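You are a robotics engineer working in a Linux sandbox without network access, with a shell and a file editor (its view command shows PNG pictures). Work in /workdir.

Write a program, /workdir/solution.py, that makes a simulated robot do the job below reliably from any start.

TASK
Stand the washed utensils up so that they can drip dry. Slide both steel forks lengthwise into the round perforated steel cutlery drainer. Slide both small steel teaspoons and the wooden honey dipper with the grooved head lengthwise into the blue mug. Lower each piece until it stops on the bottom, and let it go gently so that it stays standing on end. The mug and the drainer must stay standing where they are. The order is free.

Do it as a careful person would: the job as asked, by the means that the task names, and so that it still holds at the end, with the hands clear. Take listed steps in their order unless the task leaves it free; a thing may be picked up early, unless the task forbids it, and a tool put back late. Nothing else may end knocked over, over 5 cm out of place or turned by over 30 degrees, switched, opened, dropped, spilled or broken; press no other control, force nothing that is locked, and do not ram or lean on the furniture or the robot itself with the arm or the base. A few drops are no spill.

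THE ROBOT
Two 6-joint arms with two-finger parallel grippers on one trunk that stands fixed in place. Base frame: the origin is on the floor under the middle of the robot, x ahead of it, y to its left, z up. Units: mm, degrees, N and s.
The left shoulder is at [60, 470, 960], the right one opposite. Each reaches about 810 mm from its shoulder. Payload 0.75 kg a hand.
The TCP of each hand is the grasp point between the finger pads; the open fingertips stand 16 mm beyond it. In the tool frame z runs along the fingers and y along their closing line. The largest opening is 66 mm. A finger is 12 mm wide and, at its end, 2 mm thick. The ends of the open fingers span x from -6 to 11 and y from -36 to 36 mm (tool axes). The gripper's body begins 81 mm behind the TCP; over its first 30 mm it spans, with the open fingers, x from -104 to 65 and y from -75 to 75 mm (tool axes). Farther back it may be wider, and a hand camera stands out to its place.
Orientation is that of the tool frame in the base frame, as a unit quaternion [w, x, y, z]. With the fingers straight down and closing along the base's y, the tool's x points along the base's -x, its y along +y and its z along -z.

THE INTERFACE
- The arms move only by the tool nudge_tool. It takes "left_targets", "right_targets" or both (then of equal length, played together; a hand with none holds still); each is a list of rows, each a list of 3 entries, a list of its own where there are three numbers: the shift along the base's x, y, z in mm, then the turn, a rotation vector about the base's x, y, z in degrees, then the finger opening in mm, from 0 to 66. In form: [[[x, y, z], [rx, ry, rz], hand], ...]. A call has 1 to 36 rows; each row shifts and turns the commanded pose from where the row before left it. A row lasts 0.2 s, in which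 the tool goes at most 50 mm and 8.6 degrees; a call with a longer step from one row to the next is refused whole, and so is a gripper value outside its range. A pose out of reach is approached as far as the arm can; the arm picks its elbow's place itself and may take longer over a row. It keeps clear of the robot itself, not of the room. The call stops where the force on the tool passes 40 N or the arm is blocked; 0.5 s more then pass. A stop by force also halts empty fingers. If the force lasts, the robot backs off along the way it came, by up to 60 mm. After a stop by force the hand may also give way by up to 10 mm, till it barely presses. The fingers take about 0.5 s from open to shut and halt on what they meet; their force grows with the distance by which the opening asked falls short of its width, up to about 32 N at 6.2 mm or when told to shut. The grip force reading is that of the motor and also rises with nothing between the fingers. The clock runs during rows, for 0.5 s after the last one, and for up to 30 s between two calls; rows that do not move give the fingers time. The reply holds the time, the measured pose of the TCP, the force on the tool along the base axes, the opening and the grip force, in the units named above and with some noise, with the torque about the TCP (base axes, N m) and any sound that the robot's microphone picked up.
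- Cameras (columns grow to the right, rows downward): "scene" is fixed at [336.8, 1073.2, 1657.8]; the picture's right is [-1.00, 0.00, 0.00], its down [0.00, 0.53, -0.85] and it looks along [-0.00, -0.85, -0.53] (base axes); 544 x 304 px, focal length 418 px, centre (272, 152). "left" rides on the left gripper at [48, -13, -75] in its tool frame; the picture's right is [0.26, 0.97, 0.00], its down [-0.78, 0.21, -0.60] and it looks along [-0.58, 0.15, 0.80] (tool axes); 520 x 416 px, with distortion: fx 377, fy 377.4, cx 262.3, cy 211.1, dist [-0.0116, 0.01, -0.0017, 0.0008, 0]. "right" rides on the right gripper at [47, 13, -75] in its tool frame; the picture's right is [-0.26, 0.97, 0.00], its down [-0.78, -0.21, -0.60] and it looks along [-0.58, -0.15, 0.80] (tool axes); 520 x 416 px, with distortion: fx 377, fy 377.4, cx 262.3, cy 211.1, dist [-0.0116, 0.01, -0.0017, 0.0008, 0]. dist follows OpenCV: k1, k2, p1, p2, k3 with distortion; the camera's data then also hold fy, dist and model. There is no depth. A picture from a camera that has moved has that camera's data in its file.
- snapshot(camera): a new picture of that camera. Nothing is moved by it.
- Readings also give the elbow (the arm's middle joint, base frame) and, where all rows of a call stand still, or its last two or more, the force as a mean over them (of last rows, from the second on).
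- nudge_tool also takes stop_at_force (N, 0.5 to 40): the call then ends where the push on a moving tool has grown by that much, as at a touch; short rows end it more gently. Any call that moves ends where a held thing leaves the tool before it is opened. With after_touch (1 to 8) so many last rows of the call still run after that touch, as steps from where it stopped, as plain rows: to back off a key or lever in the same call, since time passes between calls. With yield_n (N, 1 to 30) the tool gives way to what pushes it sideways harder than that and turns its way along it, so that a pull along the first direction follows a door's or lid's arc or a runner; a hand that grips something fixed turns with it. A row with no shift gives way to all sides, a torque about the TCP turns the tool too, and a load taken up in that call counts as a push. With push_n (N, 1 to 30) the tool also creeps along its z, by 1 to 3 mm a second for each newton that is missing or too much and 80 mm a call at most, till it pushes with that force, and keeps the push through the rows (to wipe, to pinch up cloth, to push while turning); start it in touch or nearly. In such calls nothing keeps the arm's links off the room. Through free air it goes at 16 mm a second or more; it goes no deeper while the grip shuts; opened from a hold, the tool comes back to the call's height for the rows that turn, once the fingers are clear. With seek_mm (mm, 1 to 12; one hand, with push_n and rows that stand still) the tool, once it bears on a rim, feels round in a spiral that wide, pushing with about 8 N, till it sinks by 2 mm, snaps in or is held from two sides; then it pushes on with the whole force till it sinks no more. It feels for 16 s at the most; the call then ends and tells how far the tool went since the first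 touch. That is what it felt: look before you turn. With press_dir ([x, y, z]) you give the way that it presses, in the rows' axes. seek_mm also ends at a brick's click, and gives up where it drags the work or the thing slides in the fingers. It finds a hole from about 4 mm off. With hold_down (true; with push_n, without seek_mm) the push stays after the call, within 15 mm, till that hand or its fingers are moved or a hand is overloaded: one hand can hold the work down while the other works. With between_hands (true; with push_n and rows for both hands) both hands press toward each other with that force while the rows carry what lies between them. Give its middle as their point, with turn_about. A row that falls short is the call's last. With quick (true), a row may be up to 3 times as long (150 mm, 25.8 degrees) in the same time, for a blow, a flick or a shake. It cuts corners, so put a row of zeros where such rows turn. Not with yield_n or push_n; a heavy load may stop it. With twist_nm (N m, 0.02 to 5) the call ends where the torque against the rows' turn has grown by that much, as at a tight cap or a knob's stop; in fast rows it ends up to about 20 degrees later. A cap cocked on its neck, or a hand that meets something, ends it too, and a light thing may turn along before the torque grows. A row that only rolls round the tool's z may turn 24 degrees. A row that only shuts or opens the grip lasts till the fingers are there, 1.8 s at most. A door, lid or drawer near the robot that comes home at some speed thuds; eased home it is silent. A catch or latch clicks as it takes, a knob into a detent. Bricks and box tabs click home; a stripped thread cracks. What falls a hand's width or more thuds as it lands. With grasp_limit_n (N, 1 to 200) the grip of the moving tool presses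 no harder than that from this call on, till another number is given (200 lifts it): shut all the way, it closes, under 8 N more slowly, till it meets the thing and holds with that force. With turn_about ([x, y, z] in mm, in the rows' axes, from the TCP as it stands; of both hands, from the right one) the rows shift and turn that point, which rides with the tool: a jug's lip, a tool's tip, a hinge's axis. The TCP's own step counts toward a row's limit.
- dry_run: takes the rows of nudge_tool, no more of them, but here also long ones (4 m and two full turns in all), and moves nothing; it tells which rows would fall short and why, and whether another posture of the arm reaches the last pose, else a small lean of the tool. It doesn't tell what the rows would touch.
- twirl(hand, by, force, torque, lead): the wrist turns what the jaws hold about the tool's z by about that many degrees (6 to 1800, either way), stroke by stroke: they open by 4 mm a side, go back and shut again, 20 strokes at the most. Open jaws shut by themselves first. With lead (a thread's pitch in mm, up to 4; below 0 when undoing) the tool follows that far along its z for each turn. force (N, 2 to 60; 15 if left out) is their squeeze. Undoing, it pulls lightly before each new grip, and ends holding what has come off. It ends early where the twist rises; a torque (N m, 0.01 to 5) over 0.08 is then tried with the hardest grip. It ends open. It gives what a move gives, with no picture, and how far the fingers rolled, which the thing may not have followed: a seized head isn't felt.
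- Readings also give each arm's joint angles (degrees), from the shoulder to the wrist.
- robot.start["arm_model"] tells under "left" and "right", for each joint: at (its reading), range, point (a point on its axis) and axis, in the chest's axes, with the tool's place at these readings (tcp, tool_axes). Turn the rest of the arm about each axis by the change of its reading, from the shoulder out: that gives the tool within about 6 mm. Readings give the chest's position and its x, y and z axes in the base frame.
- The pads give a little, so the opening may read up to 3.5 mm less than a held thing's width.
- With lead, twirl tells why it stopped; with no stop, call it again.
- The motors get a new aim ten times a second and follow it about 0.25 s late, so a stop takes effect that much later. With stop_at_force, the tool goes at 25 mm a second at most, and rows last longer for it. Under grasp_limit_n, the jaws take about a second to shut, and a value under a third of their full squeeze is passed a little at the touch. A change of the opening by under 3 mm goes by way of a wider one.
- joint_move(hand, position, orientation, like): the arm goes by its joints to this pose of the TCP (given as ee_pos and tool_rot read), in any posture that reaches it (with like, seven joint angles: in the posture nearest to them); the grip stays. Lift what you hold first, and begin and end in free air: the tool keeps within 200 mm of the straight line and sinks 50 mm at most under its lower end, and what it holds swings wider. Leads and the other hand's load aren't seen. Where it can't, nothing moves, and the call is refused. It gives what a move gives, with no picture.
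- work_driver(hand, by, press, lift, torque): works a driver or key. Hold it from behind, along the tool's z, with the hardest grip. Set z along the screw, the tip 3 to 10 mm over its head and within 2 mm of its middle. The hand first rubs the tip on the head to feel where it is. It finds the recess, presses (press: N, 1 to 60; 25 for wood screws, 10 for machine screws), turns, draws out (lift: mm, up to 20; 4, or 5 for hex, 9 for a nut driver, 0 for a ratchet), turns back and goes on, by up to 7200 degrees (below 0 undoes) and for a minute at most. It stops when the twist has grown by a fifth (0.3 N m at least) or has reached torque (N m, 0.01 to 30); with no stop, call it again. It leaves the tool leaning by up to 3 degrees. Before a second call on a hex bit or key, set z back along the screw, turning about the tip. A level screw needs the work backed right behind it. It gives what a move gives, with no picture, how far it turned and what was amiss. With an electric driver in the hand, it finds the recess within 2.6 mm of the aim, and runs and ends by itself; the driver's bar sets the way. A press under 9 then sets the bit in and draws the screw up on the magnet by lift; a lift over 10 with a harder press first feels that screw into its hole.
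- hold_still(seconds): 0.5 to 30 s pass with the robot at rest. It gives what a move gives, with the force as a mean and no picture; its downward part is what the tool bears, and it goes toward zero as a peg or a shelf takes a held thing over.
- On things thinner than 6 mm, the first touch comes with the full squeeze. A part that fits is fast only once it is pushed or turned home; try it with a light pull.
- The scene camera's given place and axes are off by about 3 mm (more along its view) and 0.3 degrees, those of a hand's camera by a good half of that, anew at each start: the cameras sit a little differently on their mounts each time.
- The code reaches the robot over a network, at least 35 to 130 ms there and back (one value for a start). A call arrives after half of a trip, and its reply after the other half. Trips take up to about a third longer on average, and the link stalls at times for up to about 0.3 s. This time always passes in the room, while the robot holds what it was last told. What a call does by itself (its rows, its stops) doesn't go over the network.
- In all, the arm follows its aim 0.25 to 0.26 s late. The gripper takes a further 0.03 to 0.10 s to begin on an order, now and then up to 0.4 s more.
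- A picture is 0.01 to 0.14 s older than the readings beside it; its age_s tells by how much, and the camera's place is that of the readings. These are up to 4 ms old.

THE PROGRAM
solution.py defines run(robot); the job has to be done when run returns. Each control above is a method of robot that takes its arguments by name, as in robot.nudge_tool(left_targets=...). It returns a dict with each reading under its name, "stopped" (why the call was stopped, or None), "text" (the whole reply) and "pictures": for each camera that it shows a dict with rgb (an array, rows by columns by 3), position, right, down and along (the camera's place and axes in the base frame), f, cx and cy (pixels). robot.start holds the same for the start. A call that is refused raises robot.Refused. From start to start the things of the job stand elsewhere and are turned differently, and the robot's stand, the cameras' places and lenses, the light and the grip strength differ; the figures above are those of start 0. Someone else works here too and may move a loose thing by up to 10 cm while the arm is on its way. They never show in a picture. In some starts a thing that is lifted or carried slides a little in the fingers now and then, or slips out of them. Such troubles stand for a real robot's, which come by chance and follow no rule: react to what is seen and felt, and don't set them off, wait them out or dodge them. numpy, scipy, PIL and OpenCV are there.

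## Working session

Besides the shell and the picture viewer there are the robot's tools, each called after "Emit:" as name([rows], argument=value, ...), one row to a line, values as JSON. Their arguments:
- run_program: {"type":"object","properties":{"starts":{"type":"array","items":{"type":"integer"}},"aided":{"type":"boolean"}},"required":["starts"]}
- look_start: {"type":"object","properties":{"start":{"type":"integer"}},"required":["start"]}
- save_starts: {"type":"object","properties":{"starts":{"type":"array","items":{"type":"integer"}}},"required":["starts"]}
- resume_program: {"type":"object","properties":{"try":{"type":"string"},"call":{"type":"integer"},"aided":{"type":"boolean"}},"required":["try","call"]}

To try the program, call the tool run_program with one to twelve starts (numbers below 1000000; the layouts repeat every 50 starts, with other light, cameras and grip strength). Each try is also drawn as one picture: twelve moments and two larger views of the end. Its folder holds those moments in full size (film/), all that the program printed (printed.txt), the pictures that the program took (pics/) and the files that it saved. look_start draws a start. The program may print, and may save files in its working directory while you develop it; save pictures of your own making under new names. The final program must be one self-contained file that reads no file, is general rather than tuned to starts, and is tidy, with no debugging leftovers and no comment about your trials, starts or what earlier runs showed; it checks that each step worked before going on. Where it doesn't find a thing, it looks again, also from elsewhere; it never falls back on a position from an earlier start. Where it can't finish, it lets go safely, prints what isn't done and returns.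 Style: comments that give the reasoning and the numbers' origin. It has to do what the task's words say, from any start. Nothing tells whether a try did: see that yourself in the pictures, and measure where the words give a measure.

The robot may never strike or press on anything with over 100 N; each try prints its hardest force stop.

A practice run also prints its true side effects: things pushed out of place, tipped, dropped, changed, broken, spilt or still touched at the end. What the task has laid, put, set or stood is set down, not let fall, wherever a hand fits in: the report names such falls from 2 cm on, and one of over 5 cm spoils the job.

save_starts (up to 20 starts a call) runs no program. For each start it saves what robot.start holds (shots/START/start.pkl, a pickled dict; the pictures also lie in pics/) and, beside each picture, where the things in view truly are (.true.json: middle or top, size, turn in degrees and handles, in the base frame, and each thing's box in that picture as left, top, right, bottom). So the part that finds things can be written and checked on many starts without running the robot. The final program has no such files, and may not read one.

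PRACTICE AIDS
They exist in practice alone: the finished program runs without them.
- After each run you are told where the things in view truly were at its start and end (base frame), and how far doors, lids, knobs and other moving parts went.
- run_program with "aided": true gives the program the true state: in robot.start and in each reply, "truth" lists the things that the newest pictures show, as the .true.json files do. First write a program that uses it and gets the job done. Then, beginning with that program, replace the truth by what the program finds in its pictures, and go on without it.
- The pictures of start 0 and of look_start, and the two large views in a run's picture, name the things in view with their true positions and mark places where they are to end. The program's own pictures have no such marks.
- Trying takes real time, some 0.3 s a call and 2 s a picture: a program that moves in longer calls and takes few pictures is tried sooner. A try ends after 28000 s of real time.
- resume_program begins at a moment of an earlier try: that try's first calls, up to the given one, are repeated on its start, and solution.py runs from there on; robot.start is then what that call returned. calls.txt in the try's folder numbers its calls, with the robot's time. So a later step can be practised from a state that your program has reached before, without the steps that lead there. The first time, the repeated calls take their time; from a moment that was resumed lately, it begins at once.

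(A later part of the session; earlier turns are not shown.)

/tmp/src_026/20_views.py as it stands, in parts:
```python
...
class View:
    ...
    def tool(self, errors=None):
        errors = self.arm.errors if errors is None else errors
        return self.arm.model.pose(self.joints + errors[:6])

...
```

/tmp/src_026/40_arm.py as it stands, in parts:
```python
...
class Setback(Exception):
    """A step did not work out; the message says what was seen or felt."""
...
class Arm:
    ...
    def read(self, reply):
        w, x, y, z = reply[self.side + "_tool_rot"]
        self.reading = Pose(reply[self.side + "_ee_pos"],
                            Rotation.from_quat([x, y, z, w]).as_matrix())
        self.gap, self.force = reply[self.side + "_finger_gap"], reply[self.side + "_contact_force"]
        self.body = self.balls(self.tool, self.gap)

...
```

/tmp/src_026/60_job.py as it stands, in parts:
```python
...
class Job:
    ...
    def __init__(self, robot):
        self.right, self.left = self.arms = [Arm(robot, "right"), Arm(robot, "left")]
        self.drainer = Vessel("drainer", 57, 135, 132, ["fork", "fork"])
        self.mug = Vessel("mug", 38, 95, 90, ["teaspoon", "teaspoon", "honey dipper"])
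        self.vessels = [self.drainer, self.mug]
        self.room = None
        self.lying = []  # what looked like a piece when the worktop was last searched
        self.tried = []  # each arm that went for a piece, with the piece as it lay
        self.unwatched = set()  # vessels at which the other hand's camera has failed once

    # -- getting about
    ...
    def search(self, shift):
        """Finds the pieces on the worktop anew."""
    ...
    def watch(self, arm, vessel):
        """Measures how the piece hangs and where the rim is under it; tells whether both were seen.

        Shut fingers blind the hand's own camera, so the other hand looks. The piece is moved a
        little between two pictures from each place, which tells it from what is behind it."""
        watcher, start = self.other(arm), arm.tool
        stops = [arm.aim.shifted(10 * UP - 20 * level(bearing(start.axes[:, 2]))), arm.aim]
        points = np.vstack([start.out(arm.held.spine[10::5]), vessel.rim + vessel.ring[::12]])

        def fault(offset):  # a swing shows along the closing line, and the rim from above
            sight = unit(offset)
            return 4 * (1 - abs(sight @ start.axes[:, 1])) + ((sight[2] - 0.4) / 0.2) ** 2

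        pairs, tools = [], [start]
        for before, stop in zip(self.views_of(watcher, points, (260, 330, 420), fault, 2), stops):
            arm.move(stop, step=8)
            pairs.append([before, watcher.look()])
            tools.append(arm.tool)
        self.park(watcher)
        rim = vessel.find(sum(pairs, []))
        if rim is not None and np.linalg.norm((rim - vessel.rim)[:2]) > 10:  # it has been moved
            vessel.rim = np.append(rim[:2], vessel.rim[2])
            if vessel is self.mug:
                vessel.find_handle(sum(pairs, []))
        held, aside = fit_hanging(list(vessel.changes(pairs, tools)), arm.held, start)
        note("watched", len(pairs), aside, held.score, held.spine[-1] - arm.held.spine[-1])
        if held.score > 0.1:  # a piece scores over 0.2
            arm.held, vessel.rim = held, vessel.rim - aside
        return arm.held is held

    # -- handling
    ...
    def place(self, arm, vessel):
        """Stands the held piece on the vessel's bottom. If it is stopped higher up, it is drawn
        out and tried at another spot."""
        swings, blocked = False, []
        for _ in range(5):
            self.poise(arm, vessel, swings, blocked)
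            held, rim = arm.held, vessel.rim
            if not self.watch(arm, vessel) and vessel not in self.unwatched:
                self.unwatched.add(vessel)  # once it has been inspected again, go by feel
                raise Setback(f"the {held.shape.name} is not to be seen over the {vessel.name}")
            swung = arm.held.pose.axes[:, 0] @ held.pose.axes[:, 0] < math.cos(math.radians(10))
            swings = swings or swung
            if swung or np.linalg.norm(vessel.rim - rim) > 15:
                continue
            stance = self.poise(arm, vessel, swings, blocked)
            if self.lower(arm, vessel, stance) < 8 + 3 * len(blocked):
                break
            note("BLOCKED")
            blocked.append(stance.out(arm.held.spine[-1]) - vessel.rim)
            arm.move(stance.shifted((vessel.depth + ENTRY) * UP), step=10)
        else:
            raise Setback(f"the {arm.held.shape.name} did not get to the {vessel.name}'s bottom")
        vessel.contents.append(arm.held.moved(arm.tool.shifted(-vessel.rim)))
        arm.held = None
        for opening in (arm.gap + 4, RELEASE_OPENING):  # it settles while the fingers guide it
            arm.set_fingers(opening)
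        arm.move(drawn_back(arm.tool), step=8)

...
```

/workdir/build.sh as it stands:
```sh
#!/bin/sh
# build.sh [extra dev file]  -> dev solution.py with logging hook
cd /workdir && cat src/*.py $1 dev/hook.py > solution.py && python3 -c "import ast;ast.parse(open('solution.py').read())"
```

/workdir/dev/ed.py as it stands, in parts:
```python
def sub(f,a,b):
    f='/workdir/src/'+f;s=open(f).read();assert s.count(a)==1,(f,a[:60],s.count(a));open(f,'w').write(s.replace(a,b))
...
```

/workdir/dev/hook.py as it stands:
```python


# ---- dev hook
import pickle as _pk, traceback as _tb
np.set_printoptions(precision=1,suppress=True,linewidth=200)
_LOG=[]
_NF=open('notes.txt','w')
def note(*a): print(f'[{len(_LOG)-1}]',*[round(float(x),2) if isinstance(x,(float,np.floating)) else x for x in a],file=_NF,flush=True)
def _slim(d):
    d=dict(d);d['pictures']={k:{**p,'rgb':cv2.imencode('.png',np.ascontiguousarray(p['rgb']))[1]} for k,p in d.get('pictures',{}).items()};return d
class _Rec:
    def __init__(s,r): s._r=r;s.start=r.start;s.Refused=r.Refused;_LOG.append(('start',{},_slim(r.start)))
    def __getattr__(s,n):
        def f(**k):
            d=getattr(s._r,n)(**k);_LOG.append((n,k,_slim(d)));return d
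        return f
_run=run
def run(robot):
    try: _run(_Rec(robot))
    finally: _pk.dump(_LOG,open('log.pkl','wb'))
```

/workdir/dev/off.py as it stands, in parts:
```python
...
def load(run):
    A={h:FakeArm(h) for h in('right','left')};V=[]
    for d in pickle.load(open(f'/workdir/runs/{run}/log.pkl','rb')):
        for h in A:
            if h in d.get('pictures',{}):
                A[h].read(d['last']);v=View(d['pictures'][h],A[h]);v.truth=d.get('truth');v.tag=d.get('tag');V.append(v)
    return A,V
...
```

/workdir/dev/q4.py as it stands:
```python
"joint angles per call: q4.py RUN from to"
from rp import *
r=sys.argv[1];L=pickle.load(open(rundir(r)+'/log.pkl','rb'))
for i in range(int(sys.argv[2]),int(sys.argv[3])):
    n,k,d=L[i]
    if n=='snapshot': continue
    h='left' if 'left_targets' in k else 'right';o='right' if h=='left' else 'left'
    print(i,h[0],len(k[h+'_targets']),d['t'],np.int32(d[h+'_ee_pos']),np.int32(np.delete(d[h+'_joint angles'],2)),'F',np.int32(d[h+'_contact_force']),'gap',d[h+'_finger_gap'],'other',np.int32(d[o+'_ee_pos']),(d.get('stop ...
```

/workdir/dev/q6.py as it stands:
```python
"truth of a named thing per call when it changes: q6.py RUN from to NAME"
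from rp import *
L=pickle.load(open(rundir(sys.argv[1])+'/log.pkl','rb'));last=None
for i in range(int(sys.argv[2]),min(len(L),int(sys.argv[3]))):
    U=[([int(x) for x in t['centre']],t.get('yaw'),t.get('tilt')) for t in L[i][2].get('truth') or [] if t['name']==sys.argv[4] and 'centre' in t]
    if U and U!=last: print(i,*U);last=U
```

```bash
cd /workdir/dev; python3 sl2.py '02[2-35-9]_*' | cut -c1-150; grep ===== ../runs/020_start20/notes.txt | head -2
```

```text
fork 64 plain: dgap [-0.2 -0.1  0.   0.2] tip z [-5.3 -4.7 -1.5  4.8  9. ]
   022_start31 71 [-7.5  1.1 -9.4] gap 10.6 +0.0 F 26 tip [ 0.6 -0.  -1.1] aside [0.8 1.3] 0.42 False
   022_start31 123 [-5.3 -0.  -8.8] gap 10.6 +0.0 F 26 tip [ 4.4 -0.  -5.5] aside [0.3 1. ] 0.35 False
   022_start36 73 [ -4.2  14.  -12.8] gap 10.6 +0.0 F 29 tip [ 2.5 -0.  -3.3] aside [0.2 0.4] 0.33 False
   022_start36 127 [0.5 6.3 0.3] gap 10.7 -0.1 F 29 tip [-1.8 -0.   2. ] aside [-2.  -2.9] 0.18 False
   022_start38 126 [-18.   -5.8   5.8] gap 10.8 +0.0 F 24 tip [-2.5  0.   3.7] aside [ 3.8 -0.3] 0.37 False
   022_start39 165 [13.2 13.  -5.2] gap 10.6 +0.0 F 24 tip [ 1.6 -0.  -4.8] aside [ 6.6 -2.8] 0.34 False
   022_start39 697 [15.6  7.5 -4.1] gap 10.8 -0.2 F 23 tip [ 0.6 -0.   3.8] aside [ 8.6 -1.5] 0.36 False
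   023_start23 150 [  4.8 -10.8   8.6] gap 10.7 +0.0 F 33 tip [-3.5  0.   0.5] aside [-3.7  1.2] 0.31 False
   023_start23 204 [-3.3 -5.6  9.8] gap 10.4 +0.3 F 33 tip [0.  0.  8.1] aside [0.1 2.2] 0.38 False
   023_start29 73 [ 4.2 -0.   2.8] gap 10.5 +0.0 F 33 tip [-0.  -0.  -4.3] aside [-2.6  3.1] 0.3 False
   023_start40 76 [-3.5  4.3  1.3] gap 10.7 +0.0 F 25 tip [-6.2 -0.   5.4] aside [-1.  -1.8] 0.25 False
   023_start40 134 [ 5.7  3.8 -5.4] gap 10.7 +0.0 F 25 tip [ 2.9  0.  -5. ] aside [-0.4  0.1] 0.36 False
   023_start43 73 [-11.6  -7.2  -5.9] gap 10.5 +0.0 F 33 tip [-2.4 -0.  -2.7] aside [ 0.8 -0.3] 0.35 False
   023_start43 125 [-9.1 -5.5  0. ] gap 10.5 +0.0 F 33 tip [-1.4 -0.  -2.8] aside [-2.7  0.5] 0.32 False
   023_start45 73 [ -6.5 -12.2  -0.9] gap 10.5 +0.0 F 33 tip [ 2.3 -0.   4.5] aside [1.  0.5] 0.33 False
   023_start45 177 [  7.  -16.5  -5.1] gap 10.5 +0.0 F 32 tip [0.7 0.  2. ] aside [-0.8  1.4] 0.21 False
   023_start48 73 [-3.   5.2 -6.6] gap 10.5 +0.0 F 33 tip [1.5 0.  4.1] aside [ 0.  -0.5] 0.28 False
   023_start48 154 [ 0.9  4.3 -5.3] gap 10.5 +0.0 F 33 tip [-2.3  0.   1.5] aside [0.7 1. ] 0.36 False
   025_start2 150 [-3.8 -8.1  7.8] gap 10.7 +0.0 F 32 tip [-1.   0.   1.5] aside [-0.7  1.7] 0.33 False
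   025_start2 230 [ 2.  -8.8  4.5] gap 10.7 +0.0 F 32 tip [ 4.2 -0.  -7.6] aside [-2.6  3.2] 0.32 False
   025_start20 124 [16.3  5.9 -6.7] gap 10.6 +0.0 F 26 tip [ 0.4 -0.  -0.6] aside [-2.6 -0.5] 0.37 False
   025_start43 72 [-13.9  -5.5  -2. ] gap 10.5 +0.0 F 34 tip [-5.6 -0.  -2.2] aside [-0.5  1.4] 0.37 False
   025_start43 125 [-11.3  -9.2  -6.6] gap 10.5 +0.0 F 33 tip [-3.7 -0.  -1.9] aside [ 2.5 -2. ] 0.33 False
   025_start44 99 [-6.6 -1.9 -0.5] gap 10.7 +0.0 F 33 tip [-4.   0.  -3.6] aside [-1.7 -0.7] 0.38 False
   025_start44 154 [-6.3 -3.1 -3.8] gap 10.7 +0.0 F 33 tip [-1.3  0.  -4. ] aside [-3.4  2.9] 0.35 False
   025_start45 74 [-16.1  -6.2   8.7] gap 10.5 +0.0 F 33 tip [-1.4  0.   5.8] aside [ 6.4 -0.4] 0.38 False
   025_start45 130 [ 10.5 -15.4  -6.1] gap 10.5 +0.0 F 33 tip [3.1 0.  1.6] aside [1.9 0.8] 0.2 False
   025_start49 72 [ 1.  -3.3  4.1] gap 10.8 -0.2 F 22 tip [-1.2 -0.   8.1] aside [ 7.7 -2.8] 0.22 True
   025_start49 189 [-3.6 -6.7  2.8] gap 10.7 +0.1 F 22 tip [-1.9  0.  -2.3] aside [0.5 1.1] 0.3 False
   026_start43 72 [-13.   -5.3  -1.1] gap 10.5 +0.0 F 33 tip [-3.7 -0.  -0. ] aside [-0.1 -0.9] 0.41 False
   026_start43 126 [-10.8  -9.7  -6.6] gap 10.5 +0.0 F 33 tip [-2.5 -0.  -4. ] aside [-0.5  0.4] 0.33 False
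   026_start51 71 [-12.6  -6.3   7.9] gap 10.8 -0.3 F 28 tip [-2.6  0.   6.8] aside [-0.1 -1.4] 0.37 False
   026_start51 122 [ -8.7 -12.9   0.3] gap 10.8 -0.3 F 28 tip [ 1.5 -0.  -4.6] aside [ 1.3 -0.5] 0.35 False
   026_start53 72 [ 2.4 -4.5  1.5] gap 10.5 +0.0 F 33 tip [ 0.8 -0.  -3. ] aside [0.6 0. ] 0.4 False
   026_start53 128 [-2.3  4.3  2.1] gap 10.6 +0.0 F 33 tip [-3.1  0.   2. ] aside [ 3.3 -4.2] 0.26 False
   026_start81 70 [-6.4  0.4 -7.3] gap 10.7 +0.0 F 24 tip [ 1.7 -0.  -2.3] aside [0.7 0.4] 0.42 False
   026_start81 121 [ -9.4  -0.4 -15.1] gap 10.7 +0.0 F 24 tip [-4.4  0.  -8.2] aside [ 1.4 -0.4] 0.29 False
   026_start9 100 [-11.5  -8.4   8.2] gap 10.6 +0.0 F 28 tip [ 2.6  0.  -0.6] aside [-2.4  0.5] 0.3 False
   026_start9 158 [ -6.2 -13.8   5.9] gap 10.6 +0.0 F 28 tip [-2.   0.   5.7] aside [-3.7  1.2] 0.26 False
   026_start94 97 [-6.5 -1.8  0.8] gap 10.4 +0.0 F 33 tip [-1.6  0.  -4.8] aside [3.5 0.2] 0.36 False
   026_start94 152 [-6.9 -4.5 -3.8] gap 10.4 +0.0 F 33 tip [-0.3  0.  -1.1] aside [-2.9  2.2] 0.29 False
   026_start99 72 [ 0.6 -3.   3.4] gap 10.8 -0.4 F 30 tip [-3.4 -0.  10.3] aside [ 4.7 -3.2] 0.23 True
   026_start99 189 [-4.4 -2.6  2.6] gap 10.4 +0.0 F 30 tip [ 1.7  0.  -5.3] aside [0.5 3. ] 0.41 False
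teaspoon 62 plain: dgap [0.  0.  0.  0.2] tip z [-6.3 -6.2 -4.5 -0.9  0.3]
   022_start31 178 [ 6.9 11.  -5.6] gap 8.3 -0.1 F 26 tip [ 6.2  0.  -4.2] aside [3.8 0.5] 0.41 False
   022_start31 258 [-3.5  4.8  0.8] gap 8.4 +0.0 F 26 tip [ 4.3 -0.  -7.5] aside [-0.8  3.1] 0.25 False
   022_start32 183 [-5.8  1.  -0.1] gap 8.4 +0.0 F 21 tip [ 3.1  0.  -1.3] aside [0.7 1.4] 0.4 False
   022_start32 265 [-5.3  4.4 -2.7] gap 8.4 +0.0 F 21 tip [ 5.3 -0.  -8.3] aside [ 1.4 -1.6] 0.35 False
   022_start34 180 [ 2.4  4.1 -6.1] gap 8.3 -0.1 F 33 tip [ 2.   0.  -1.8] aside [1.8 2.3] 0.36 False
   022_start34 240 [-8.1  5.3  3.4] gap 8.3 +0.0 F 33 tip [-1.5 -0.  -3.3] aside [0. 3.] 0.24 False
   022_start35 190 [  2.  -13.8  -8. ] gap 8.2 +0.0 F 33 tip [ 3.6 -0.  -8.4] aside [ 1.7 -3.3] 0.26 False
   022_start35 244 [  0.1 -13.9  -8.5] gap 8.4 +0.0 F 33 tip [ 2.   0.  -3.4] aside [4.1 0.7] 0.25 False
   022_start36 191 [-4.2  7.3  1.8] gap 8.2 +0.0 F 29 tip [1.3 0.  2.7] aside [-0.5  3.4] 0.39 False
   022_start36 250 [-3.1  8.3 14.9] gap 8.2 +0.0 F 29 tip [ 5.1 -0.  22. ] aside [ 3.8 -4.7] 0.35 False
   022_start37 198 [ 6.2 -4.8 -4.1] gap 8.2 +0.0 F 29 tip [ 5.1  0.  -5.3] aside [0.  1.3] 0.35 False
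   022_start37 255 [ 9.1 -9.8 -3.9] gap 8.4 +0.0 F 30 tip [ 2.9 -0.  -1.9] aside [2.2 2.8] 0.25 False
   022_start38 188 [-0.3 -0.8  9.5] gap 8.2 +0.0 F 24 tip [ 6.4  0.  16.3] aside [-0.2 -3.4] 0.28 False
   022_start39 308 [-9.7  8.3  5.1] gap 8.6 -0.2 F 22 tip [ 2.3 -0.  -2.9] aside [-3.8  0.8] 0.33 False
   022_start39 363 [ 5.9  3.5 -3.3] gap 8.4 -0.2 F 23 tip [ 8.9 -0.   3. ] aside [1.9 3.1] 0.31 False
   023_start23 268 [ 3.1 -4.4 -4. ] gap 8.3 +0.0 F 32 tip [ 2.7  0.  -2.1] aside [-1.  1.] 0.3 False
   023_start23 426 [ 1.8 -5.3  5.6] gap 8.3 -0.2 F 33 tip [6.3 0.  1.8] aside [ 3.8 -3.5] 0.36 False
   023_start29 194 [ 1.  -5.  -2.7] gap 8.1 +0.3 F 33 tip [-0.2 -0.  -4.2] aside [-1.4 -0.6] 0.29 False
   023_start29 248 [-4.3 -8.2  1. ] gap 8.1 +0.0 F 33 tip [ 3.9 -0.  -2.2] aside [ 2.  -1.6] 0.35 False
   023_start40 199 [  5.6 -13.4  -7.5] gap 8.4 +0.0 F 25 tip [ 4.4 -0.  -0.7] aside [2.1 3.2] 0.35 False
   023_start40 281 [ -1.6 -11.8   1.5] gap 8.4 +0.0 F 25 tip [ 2.5 -0.  -6.9] aside [ 1.4 -0.8] 0.31 False
   023_start41 193 [-4.  16.9  7.8] gap 8.2 +0.0 F 32 tip [ 4.5  0.  -3.6] aside [0.5 2. ] 0.3 False
   023_start41 246 [ 5.2  5.  -9.8] gap 8.0 +0.0 F 34 tip [ 7.7 -0.  -3. ] aside [ 1.4 -2.5] 0.34 False
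   023_start42 186 [  4.5 -12.4 -10. ] gap 8.2 +0.1 F 33 tip [ 2.3 -0.  -4.1] aside [-0.2 -1.9] 0.39 False
   023_start42 236 [-3.6 -1.7  6.4] gap 8.1 +0.0 F 33 tip [ 4.2 -0.  -4.1] aside [ 1.4 -0.3] 0.39 False
   023_start45 240 [ 2.9 -8.1 -7.2] gap 8.4 +0.0 F 33 tip [ 2.6 -0.  -4.4] aside [2.4 2.8] 0.33 False
   023_start46 190 [-4.2  2.9 -0.3] gap 8.4 +0.1 F 22 tip [ 7.8  0.  -6.6] aside [-1.9 -0.2] 0.24 False
   023_start46 244 [-1.8 10.  -4.2] gap 8.3 +0.0 F 22 tip [ 3.2  0.  -3.9] aside [ 1.7 -0.8] 0.39 False
   023_start48 218 [-6.5  8.9  4.5] gap 8.0 +0.4 F 33 tip [ 0.7  0.  -4. ] aside [ 1.5 -0.5] 0.32 False
   023_start48 275 [-7.2 13.1  5.4] gap 8.0 +0.0 F 33 tip [ 2.9  0.  -8.5] aside [-1.  -0.6] 0.4 False
   025_start2 286 [ 0.4 -0.5  5.3] gap 8.3 +0.0 F 32 tip [ 2.5 -0.   0.4] aside [ 2.5 -1.9] 0.36 False
   025_start2 343 [-7.6 11.8 11.8] gap 8.3 +0.0 F 32 tip [-1.3  0.   1.7] aside [-3.6 -1. ] 0.3 False
   025_start20 190 [-8.1 -0.4 -3.4] gap 8.2 +0.0 F 26 tip [ 4.7  0.  -2.2] aside [0.6 1.9] 0.31 False
   025_start20 275 [-4.3  4.7 -6.2] gap 8.2 +0.0 F 25 tip [ 2.8 -0.  -5.9] aside [ 2.2 -1.2] 0.34 False
   025_start44 215 [-5.3 10.9  6.9] gap 8.4 +0.0 F 33 tip [-0.8 -0.   0.7] aside [-1.1 -0.6] 0.29 False
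   025_start44 333 [-1.5  7.1  8.4] gap 8.1 +0.0 F 33 tip [ 4.4 -0.   2.9] aside [ 0.5 -3.8] 0.33 False
   025_start45 194 [ 3.4 -7.8 -7.8] gap 8.4 +0.0 F 33 tip [ 2.6  0.  -3.5] aside [2.9 0.4] 0.34 False
   025_start46 328 [-5.3  1.6  1.5] gap 8.4 +0.1 F 22 tip [ 1.3  0.  -6.6] aside [ 2.2 -1.3] 0.3 False
   025_start49 253 [-3.3  6.5  1.1] gap 8.4 +0.1 F 22 tip [ 3.1  0.  -3.3] aside [4.1 0.7] 0.31 False
   025_start49 336 [-2.   4.2  0.4] gap 8.2 +0.0 F 22 tip [ 3.6 -0.   4.2] aside [3.5 0.7] 0.35 False
   026_start81 181 [ 7.8  9.4 -4.5] gap 8.3 -0.1 F 24 tip [ 1.1 -0.  -0.4] aside [ 0.2 -2. ] 0.3 False
   026_start81 266 [-1.5  5.2  1.1] gap 8.3 +0.2 F 24 tip [-1.1  0.   0.8] aside [1.4 4. ] 0.26 False
   026_start82 193 [-4.4  0.3 -1.2] gap 8.5 +0.0 F 25 tip [ 0.4 -0.  -4.1] aside [ 2.7 -0.2] 0.38 False
   026_start82 275 [-6.9  0.9 -3.6] gap 8.2 +0.0 F 25 tip [ 5.   0.  -9.2] aside [-0.8 -3.4] 0.31 False
   026_start9 221 [ 6.8 -8.  -6.9] gap 8.5 +0.0 F 28 tip [-0.9 -0.  -8.5] aside [0.  0.5] 0.26 False
   026_start9 278 [-2.2 -5.4  4.2] gap 8.3 +0.0 F 28 tip [-4. -0. -5.] aside [ 4.6 -1.9] 0.38 False
   026_start94 212 [-3.8 11.   6.8] gap 8.3 +0.0 F 33 tip [3.3 0.  3.3] aside [-4.7 -0.8] 0.27 False
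   026_start94 266 [14.2  1.4  7.6] gap 7.9 +0.0 F 33 tip [4.6 0.  4.3] aside [ 3.5 -1.7] 0.33 False
   026_start99 257 [-3.1  7.1  0.5] gap 8.4 +0.0 F 30 tip [-1.7  0.  -0.1] aside [0.4 4.3] 0.32 False
   026_start99 344 [-4.1  3.6 -3.6] gap 8.4 +0.0 F 30 tip [ 8.4 -0.  -6.1] aside [-0.1 -0.8] 0.3 False
honey dipper 31 plain: dgap [-0.3 -0.2  0.   0. ] tip z [-3.9 -3.8 -1.6  6.8  8.7]
   022_start31 336 [-4.6  3.2  3.6] gap 6.8 +0.0 F 26 tip [ 5.9  0.  -3.1] aside [-0.2 -1.9] 0.52 False
   022_start36 335 [-5.6 10.1 -9.3] gap 6.6 +0.0 F 29 tip [ 2.8  0.  -3. ] aside [ 2.7 -1. ] 0.35 False
   022_start39 608 [ 8.3 11.9 -5.4] gap 6.8 +0.0 F 23 tip [ 1.5 -0.  -2.1] aside [ 0.4 -1. ] 0.5 False
   023_start23 527 [-1.6 -6.6  4. ] gap 6.8 +0.0 F 33 tip [-1.  -0.  -0.6] aside [ 0.8 -1.4] 0.48 False
   023_start42 337 [  6.  -16.3   0.9] gap 6.7 +0.0 F 33 tip [1.8 0.  1.8] aside [-4.1 -1.1] 0.38 False
   023_start43 306 [-12.3 -11.7  -5. ] gap 6.8 +0.0 F 33 tip [ 1.5 -0.  -4.7] aside [-1.4 -3.2] 0.38 False
   023_start45 400 [ -9.  -11.5   1.3] gap 6.7 +0.0 F 33 tip [-0.9 -0.   2.8] aside [-0.1 -1.9] 0.46 False
   023_start48 349 [-4.6  0.4 -4.4] gap 6.6 +0.0 F 33 tip [ 1.1 -0.  -1.8] aside [-0.4 -2. ] 0.53 False
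   025_start2 413 [ 4.3 -7.9  1.7] gap 6.5 +0.3 F 32 tip [ 5.9  0.  -7.9] aside [-1.9  1.9] 0.42 False
   025_start44 404 [-10.8   0.5   4. ] gap 6.7 +0.0 F 33 tip [1.1 0.  1.2] aside [-1.9  0.7] 0.38 False
   025_start45 373 [-10.6 -11.8  -0.4] gap 6.7 +0.0 F 33 tip [-0.4  0.   0.2] aside [-3.6  0.3] 0.41 False
   025_start49 486 [ 6.1 -3.9  5.9] gap 6.7 +0.2 F 22 tip [2.7 0.  8.7] aside [0.2 0.4] 0.39 False
   026_start43 310 [-11.6 -12.4  -4.7] gap 6.8 +0.0 F 33 tip [ 0.  -0.  -4.1] aside [-3.5 -0.5] 0.41 False
   026_start51 308 [ 1.9 -8.8 -9.2] gap 6.8 +0.0 F 28 tip [-2.7 -0.   6.6] aside [-4.5 -2. ] 0.49 False
   026_start53 315 [5.3 4.3 4.2] gap 6.7 +0.0 F 33 tip [4.1 0.  1.8] aside [0.8 1.4] 0.56 False
   026_start81 340 [-9.1  0.7  0.4] gap 7.0 +0.0 F 24 tip [ 1.2 -0.  -4.1] aside [ 0.8 -1. ] 0.53 False
   026_start9 350 [ -9.1 -11.7   6.3] gap 6.9 +0.0 F 28 tip [-4.6  0.   6.9] aside [-2.  -0.4] 0.45 False
   026_start94 339 [-1.9 -8.7 -7.7] gap 6.8 +0.0 F 33 tip [ 1.2  0.  -0.9] aside [-0.8 -1.8] 0.42 False
   026_start99 465 [ 6.4 -4.4  0.1] gap 6.8 +0.0 F 30 tip [ 7.7 -0.  -1.3] aside [ 2.  -0.7] 0.41 False
[39] ===== fork right [ 349.  -251.9  906.7] 0.45
[95] ===== fork right [ 416.8 -291.5  907.5] 0.36
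```

```bash
cd /workdir/dev; python3 q4.py 025:49 59 62 | cut -c1-100;  python3 q4.py 026:99 59 62 | cut -c1-100; python3 q4.py 026:99 82 89 | cut -c1-100; python3 q6.py 025:49 1 130 "cutlery drainer" | cut -c1-100; cat sl.py | head -30
```

```text
59 r 3 107.1 [ 288 -378  918] [ 20 -14 134   1  59 -68] F [0 0 0] gap 10.8 other [ 298  355 1171]  
60 r 21 119.4 [ 346 -209 1112] [ 72   7 106 -81  98 -65] F [ 6 14 -1] gap 10.6 other [ 298  355 1171
61 r 9 122.4 [ 503 -180 1255] [  49    4   93 -112   52  -68] F [-12 -10  -5] gap 10.6 other [ 298  
59 r 3 108.6 [ 284 -378  918] [ 21 -15 134   1  60 -67] F [1 0 0] gap 10.8 other [ 298  351 1174]  
60 r 21 120.7 [ 346 -208 1110] [ 72   8 106 -81  98 -65] F [ 5 15 -1] gap 10.4 other [ 299  351 1174
61 r 9 123.7 [ 502 -180 1255] [  49    4   93 -111   53  -68] F [-12 -11  -7] gap 10.4 other [ 299  
82 r 2 175.5 [ 491 -183 1076] [  50   17  113 -126   72  -37] F [2 2 6] gap 10.4 other [ 299  352 11
83 r 2 176.5 [ 491 -183 1073] [  50   18  113 -126   72  -36] F [3 1 5] gap 10.4 other [ 299  352 11
84 r 2 177.6 [ 491 -183 1072] [  50   18  113 -126   72  -36] F [2 2 6] gap 10.4 other [ 299  352 11
85 r 2 178.6 [ 491 -182 1069] [  50   18  113 -126   72  -36] F [1 2 6] gap 10.4 other [ 299  352 11
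86 r 2 179.7 [ 491 -182 1068] [  50   18  113 -126   72  -35] F [2 3 5] gap 10.4 other [ 299  352 11
87 r 2 181.1 [ 491 -182 1065] [  50   19  113 -127   73  -35] F [0 1 0] gap 0.0 other [ 299  352 118
88 r 3 182.6 [ 491 -182 1065] [  50   19  113 -127   73  -35] F [0 0 0] gap 24.0 other [ 299  352 11
1 ([560, -179, 967], -72.0, 0)
85 ([561, -179, 967], -72.0, 0)
"gap after grip / after raising / slips, per end grip"
from rp import *
R=[r[14:] for a in sys.argv[1:] for r in sorted(glob.glob('/workdir/runs/'+a.replace(':','_start')+'*' * (':' not in a)))];n=Counter()
for r in R:
    L=pickle.load(open(rundir(r)+'/log.pkl','rb'));N=open(rundir(r)+'/notes.txt').read()
    for m in re.finditer(r'\[(\d+)\] gap ([\d.]+) ([\d.]+)\n\[\d+\] stance',N):
        i=int(m[1]);h='left' if 'left_targets' in L[i][1] else 'right';G=[];ev=''
        for j in range(i,len(L)):
            if L[j][0]=='snapshot': continue
            d=L[j][2];t=L[j][1].get(h+'_targets')
            if t and t[0][2]>0: break
            G.append(d[h+'_finger_gap'])
            if d['stopped']: ev='SLIP +%d %s of %d z %d'%(j-i,d['stopped'][11:17],len(t or []),d[h+'_ee_pos'][2]);break
        g=re.findall(r'grasp (.*)',N[:m.start()])[-1];n[m[3]]+=1
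        if ev or min(G)<G[0]-1.5: print(r,i,h[0],g[:26],m[3],'F',L[i][2][h+'_gripper_force'],G[:4],ev)
print(n)
```

```bash
cd /workdir/dev; cat > sl3.py <<'E'
"watcher: total shift of the tip along the fingers"
import pickle,glob,re,numpy as np,sys
from scipy.spatial.transform import Rotation as R
np.set_printoptions(precision=1,suppress=True,linewidth=200)
rows=[]
for d in sorted(sum((glob.glob('../runs/'+g) for g in sys.argv[1:]),[])):
    try: L=pickle.load(open(d+'/log.pkl','rb'))
    except Exception: continue
    for blk in open(d+'/notes.txt').read().split('=====')[1:]:
        name,h=re.match(r' (.*?) (right|left)',blk).groups()
        g=re.findall(r'\[(\d+)\] gap',blk);w=re.search(r'\[(\d+)\] watched \d \[(.*?)\] (\S+) \[(.*?)\]',blk)
        if not g or not w: continue
        x=L[int(w[1])][2];q=x[h+'_tool_rot'];M=R.from_quat([*q[1:],q[0]]).as_matrix()
        tip=np.array(w[4].split(),float);a=np.array(w[2].split(),float)@M
        rows.append((name,d[8:],int(w[1]),tip[2],a[2],x[h+'_finger_gap']-L[int(g[-1])][2][h+'_finger_gap']))
for nm in('fork','teaspoon','honey dipper'):
    Q=sorted([r for r in rows if r[0]==nm],key=lambda r:-r[3]-r[4])
    print(nm,len(Q),np.percentile([r[3]+r[4] for r in Q],[0,10,50,90,100]))
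    for r in Q[:5]: print('   %s %d tip %.1f aside %.1f dgap %.1f'%r[1:])
E
python3 sl3.py '02[2-35-9]_*'; grep -n "def fit_hanging" -A42 ../src/30_things.py
```

```text
fork 64 [-7.4 -4.5 -1.   5.5 15.6]
   025_start49 72 tip 8.1 aside 7.5 dgap -0.2
   026_start99 72 tip 10.3 aside 4.6 dgap -0.4
   023_start23 204 tip 8.1 aside 2.1 dgap 0.3
   022_start32 387 tip 9.0 aside -2.8 dgap 0.0
   025_start45 74 tip 5.8 aside 0.2 dgap 0.0
teaspoon 62 [-10.6  -6.5  -2.9   4.5  27.7]
   022_start36 250 tip 22.0 aside 5.7 dgap 0.0
   022_start38 188 tip 16.3 aside 3.3 dgap 0.0
   026_start94 266 tip 4.3 aside 3.8 dgap 0.0
   023_start23 426 tip 1.8 aside 4.9 dgap -0.2
   025_start49 336 tip 4.2 aside 2.4 dgap 0.0
honey dipper 31 [-8.2 -5.3 -1.8  5.8 13.3]
   022_start38 343 tip 8.7 aside 4.6 dgap 0.0
   025_start49 486 tip 8.7 aside 0.2 dgap 0.2
   022_start32 335 tip 5.3 aside 0.9 dgap 0.0
   026_start9 350 tip 6.9 aside -1.1 dgap 0.0
   026_start53 315 tip 1.8 aside 1.5 dgap 0.0
171:def fit_hanging(views, held, tool):
172-    """Fits a piece in the pinch of a tool that is at that pose, give or take 9 mm sideways.
173-    It may have slid along its length, swung about the closing line or rolled over.
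174-
175-    Gives the piece in tool axes, and how far aside the tool seems to be."""
176-    grip, along = held.spine[np.abs(held.spine[:, 0]).argmin()], held.pose.axes[:, 0]
177-
178-    def poses(x):
179-        # x: the tool's shift in x and y, then the slide, the swing and the roll.
180-        swing = from_rotvec(x[:, 3:4] * [0, 1, 0]) @ from_rotvec(x[:, 4:] * along)
181-        slid = held.pose.at - grip + x[:, 2:3] * along
182-        return grip + times(swing, slid), swing @ held.pose.axes
183-
184-    def outline(x, eye):
185-        at, axes = poses(x)
186-        return held.shape.outline(tool.out(at) + x[:, :3] * [1, 1, 0], tool.axes @ axes, eye)
187-
188-    def doubt(x):  # the list holds what a sound grip may be off by
189-        return 0.01 * np.log1p((x / [4, 4, 6, 4, 30]) ** 2).sum(axis=1)
190-
191-    aside = np.arange(-9, 10, 3.0)
192-    grid = itertools.product(aside, aside, (-10, 0, 10, 20), range(-50, 51, 2), (-90, 0, 90, 180))
193-    x, score = search_outline(views, outline, np.array(list(grid)), [1.5, 1.5, 2, 1, 0], 5, doubt)
194-    return (Piece(held.shape, Pose(*(part[0] for part in poses(x[None]))), score),
195-            x[:3] * [1, 1, 0])
196-
197-
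198-def seeing(views, points):
199-    """Those views that show at least a third of the points."""
200-    return [view for view in views
201-            if view.sample(view.free, view.pixels(points[None])).mean() > 0.33]
202-
203-
204-def fit_lying(views, shape, middle, yaw, known=False):
205-    """Fits a piece that lies flat about there. If that pose is known from earlier views, its
206-    height is kept, and a shift has to pay for itself with a better fit."""
207-
208-    def poses(x):
209-        axes = Rotation.from_euler("z", x[:, 3:], degrees=True).as_matrix()
210-        return x[:, :3] - axes[:, :, 0] * shape.length / 2, axes
211-
212-    def doubt(x):
213-        if known:
```

```bash
cd /workdir/dev; python3 - <<'E'
from ed import *
sub('60_job.py','''        self.unwatched = set()  # vessels at which the other hand's camera has failed once
''','''        self.redone = set()  # a vessel and a count: that piece was once put back over a doubt
''')
sub('60_job.py','''        """Measures how the piece hangs and where the rim is under it; tells whether both were seen.

''','''        """Measures how the piece hangs and where the rim is under it. Gives how far its head has
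        drifted along the fingers since it was gripped, or None if it was not seen.

''')
sub('60_job.py','''        if held.score > 0.1:  # a piece scores over 0.2
            arm.held, vessel.rim = held, vessel.rim - aside
        return arm.held is held
''','''        if held.score < 0.1:  # a piece scores over 0.2
            return None
        drift = (held.spine - arm.held.spine)[-1, 2] + aside @ start.axes[:, 2]
        arm.held, vessel.rim = held, vessel.rim - aside
        return drift
''')
sub('60_job.py','''            if not self.watch(arm, vessel) and vessel not in self.unwatched:
                self.unwatched.add(vessel)  # once it has been inspected again, go by feel
                raise Setback(f"the {held.shape.name} is not to be seen over the {vessel.name}")
''','''            drift = self.watch(arm, vessel)
            # A sound grip seems to drift by up to 10 mm. After more, the piece hangs by the very
            # ends of the fingers; if these point upward, the bottom would push it out of them.
            doubtful = drift is None or (drift > 11 and arm.tool.axes[2, 2] > 0)
            if doubtful and (vessel, len(vessel.contents)) not in self.redone:
                self.redone.add((vessel, len(vessel.contents)))  # the next time, go by feel
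                raise Setback(f"the {held.shape.name} is not seen to be held as it was gripped")
''')
E
grep -n "def search_outline" -A34 ../src/30_things.py; sed -n '/^class Vessel/,/def distance/p' ../src/30_things.py
```

```text
156:def search_outline(views, outline, grid, steps, count, doubt=lambda x: 0.0):
157-    """The best of so many fits, begun at the best rows of a grid that are well apart."""
158-    if not views:
159-        return grid[0], 0.0
160-    scores = np.concatenate([outline_score(views, partial(outline, part), BLURS[1]) - doubt(part)
161-                             for part in np.array_split(grid, len(grid) // 2000 + 1)])
162-    fits = []
163-    for _ in range(count):
164-        guess = grid[scores.argmax()]
165-        scores[(np.abs(grid - guess) <= 4 * np.array(steps)).all(axis=1)] = -1
166-        fits.append(fit_outline(views, outline, guess, steps, doubt))
167-    note("   fits", *[f"{x} {score:.2f}" for x, score in sorted(fits, key=lambda fit: -fit[1])[:3]])
168-    return max(fits, key=lambda fit: fit[1])
169-
170-
171-def fit_hanging(views, held, tool):
172-    """Fits a piece in the pinch of a tool that is at that pose, give or take 9 mm sideways.
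173-    It may have slid along its length, swung about the closing line or rolled over.
174-
175-    Gives the piece in tool axes, and how far aside the tool seems to be."""
176-    grip, along = held.spine[np.abs(held.spine[:, 0]).argmin()], held.pose.axes[:, 0]
177-
178-    def poses(x):
179-        # x: the tool's shift in x and y, then the slide, the swing and the roll.
180-        swing = from_rotvec(x[:, 3:4] * [0, 1, 0]) @ from_rotvec(x[:, 4:] * along)
181-        slid = held.pose.at - grip + x[:, 2:3] * along
182-        return grip + times(swing, slid), swing @ held.pose.axes
183-
184-    def outline(x, eye):
185-        at, axes = poses(x)
186-        return held.shape.outline(tool.out(at) + x[:, :3] * [1, 1, 0], tool.axes @ axes, eye)
187-
188-    def doubt(x):  # the list holds what a sound grip may be off by
189-        return 0.01 * np.log1p((x / [4, 4, 6, 4, 30]) ** 2).sum(axis=1)
190-
class Vessel:
    """The mug or the drainer: an upright cylinder that is found by its rim."""

    def __init__(self, name, radius, height, depth, wanted):
        self.name, self.radius, self.inside = name, radius, radius - 2.5
        self.height, self.depth = height, depth
        self.wanted = wanted  # names of the pieces that belong in it
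        self.ring = radius * level(np.arange(0, 360, 7.5))
        self.rim = None  # middle of the opening
        self.seen_by = None  # the arm whose camera measured the rim last
        self.handle = None  # bearing of a blue handle
        self.contents = []  # pieces, placed relative to the rim

    def hull(self):
        return self.rim + np.vstack([self.ring, self.ring - self.height * UP])

    def find(self, views):
        """The rim's middle, or None. Clutter scores up to 0.25, so a rim at a new place has to
        reach 0.31, and one where it was seen before less."""
        known = self.rim is not None
        low, high = (self.rim - 120, self.rim + 120) if known else REACH
        heights = self.rim[2] + np.array([-6, 0, 6]) if known else [COUNTER + self.height]
        grid = np.array(list(itertools.product(
            np.arange(low[0], high[0], 4), np.arange(low[1], high[1], 4), heights)))

        def doubt(x):
            return 0.12 * (np.tanh(((x - self.rim) ** 2).sum(axis=1) / 30 ** 2) if known else 1)

        rim, score = search_outline(views, lambda x, eye: x[:, None] + self.ring,
                                    grid, [3, 3, 3], 3, doubt)
        return rim if score > 0.19 else None

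    def changes(self, pairs, tools):
        """Views of what moved with a hand that went from each of those poses to the next between
        a pair of pictures. Each camera is up to 6 mm off; it is put right by the rim it shows."""
        for pair, poses in zip(pairs, zip(tools, tools[1:])):
            rim = self.find(pair)
            if rim is not None:
                sight = unit(rim - pair[0].camera().at)
                across = np.cross(sight, np.cross(self.rim - rim, sight))
                for view, other, pose in zip(pair, pair[::-1], poses):
                    yield view.against(other, (tools[0] @ pose.inverse()).shifted(across))

    def fit_standing(self, views, piece):
        """Fits a piece that stands head down in the vessel, most likely as it did before."""
        shape = piece.shape
        # At a lean of 20 degrees, 1.07 times the depth lies between the bottom and the rim.
        tip, rest = shape.spine([shape.length, shape.length - 1.07 * self.depth])
        own = frame(unit(rest - tip), UP)

        def poses(x):
            # x: the foot's place and its height over the bottom, where the handle passes the
            # rim's level, and the roll about the line between the two.
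            foot = x[:, :3] - self.depth * UP
            along = unit(np.insert(x[:, 3:5], 2, 0, axis=1) - foot)
            side = unit(np.cross(UP, along))
            roll = from_rotvec(x[:, 5:] * [1, 0, 0])
            axes = np.stack([along, side, np.cross(along, side)], axis=2) @ roll @ own.T
            return foot - axes @ tip, axes

        def outline(x, eye):
            eye = eye - self.rim
            points = shape.outline(*poses(x), eye)
            through = points + (eye - points) * (points[..., 2:] / (points[..., 2:] - eye[2]))
            hidden = (points[..., 2] < 0) & (np.linalg.norm(through, axis=2) > self.inside - 2)
            return self.rim + np.where(hidden[..., None], 0, points)  # such points score nothing

        def doubt(x):
            at, axes = poses(x)
            moved = np.linalg.norm(at - piece.pose.at, axis=1) + np.linalg.norm(
                at + axes @ tip - piece.spine[-1], axis=1)
            return 0.06 * np.tanh(moved / 50) + 0.003 * np.abs(x[:, 2])

        grid = np.array([(*foot, 0, *(self.inside - 2) * level(turned)[:2], roll)
                         for foot in disc(self.inside - 4, self.inside / 5)[:, :2]
                         for turned in range(0, 360, 4) for roll in (0, 90, 180)])
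        x, score = search_outline(views, outline, grid, [3, 3, 1.5, 1, 1, 20], 3, doubt)
        return Piece(shape, Pose(*(part[0] for part in poses(x[None]))), score)

    def find_contents(self, views):
        """Refits the pieces, the plainest first; its edges then cannot be taken for another's."""
        left, self.contents = self.contents, []
        while left:
            before, piece = max(((piece, self.fit_standing(views, piece)) for piece in left),
                                key=lambda pair: pair[1].score)
            left.remove(before)
            self.contents.append(piece)
            at, axes = piece.pose.at[None] + self.rim, piece.pose.axes[None]
            views = [view.without(piece.shape.outline(at, axes, view.camera().at)[0])
                     for view in views]

    def find_handle(self, views):
        """The handle is where a column 32 mm outside the wall looks blue from all sides."""
        bearings = np.arange(0, 360, 5.0)
        columns = (self.rim + (self.radius + 32) * level(bearings)[:, None]
                   - np.outer([30, 38, 46], UP))
        blue = bare = 0.0
        for view in views:
            pixels = view.pixels(columns)
            warmth = view.sample(view.warmth, pixels) - view.arm.wood
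            blue += view.sample(view.free, pixels) * (warmth < 0.7 * BLUE)
            bare += view.sample(view.free, pixels) * (warmth > 0.4 * STEEL)
        self.handle = bearings[gaussian_filter1d((blue - bare).sum(1), 1.5, mode="wrap").argmax()]

    def distance(self, points):
```

```bash
cd /workdir/dev; python3 - <<'E'
import glob,re,numpy as np,collections
np.set_printoptions(precision=2,suppress=True)
first=collections.defaultdict(list);last=collections.defaultdict(list)
for d in sorted(glob.glob('../runs/02[2356]_*/notes.txt')):
    S={}
    for m in re.finditer(r'inspected (\w+) .*',open(d).read()):
        P=re.findall(r"\('([\w ]+)', (?:np.float64\()?([-\d.]+)",m[0])
        if P: first[m[1],len(P)].append(min(float(p[1]) for p in P))
for k,v in sorted(first.items()): print(k,len(v),np.percentile(v,[0,10,25,50,90]))
E
```

```text
('drainer', 1) 36 [0.14 0.17 0.18 0.21 0.27]
('drainer', 2) 32 [0.09 0.13 0.14 0.18 0.24]
('mug', 1) 35 [0.21 0.27 0.29 0.33 0.45]
('mug', 2) 64 [0.12 0.18 0.22 0.23 0.3 ]
('mug', 3) 30 [0.09 0.15 0.18 0.22 0.26]
```

```bash
cd /workdir; ./build.sh; python3 -c "import ast;ast.parse(open('solution.py').read())"
```

```text
(no output)
```

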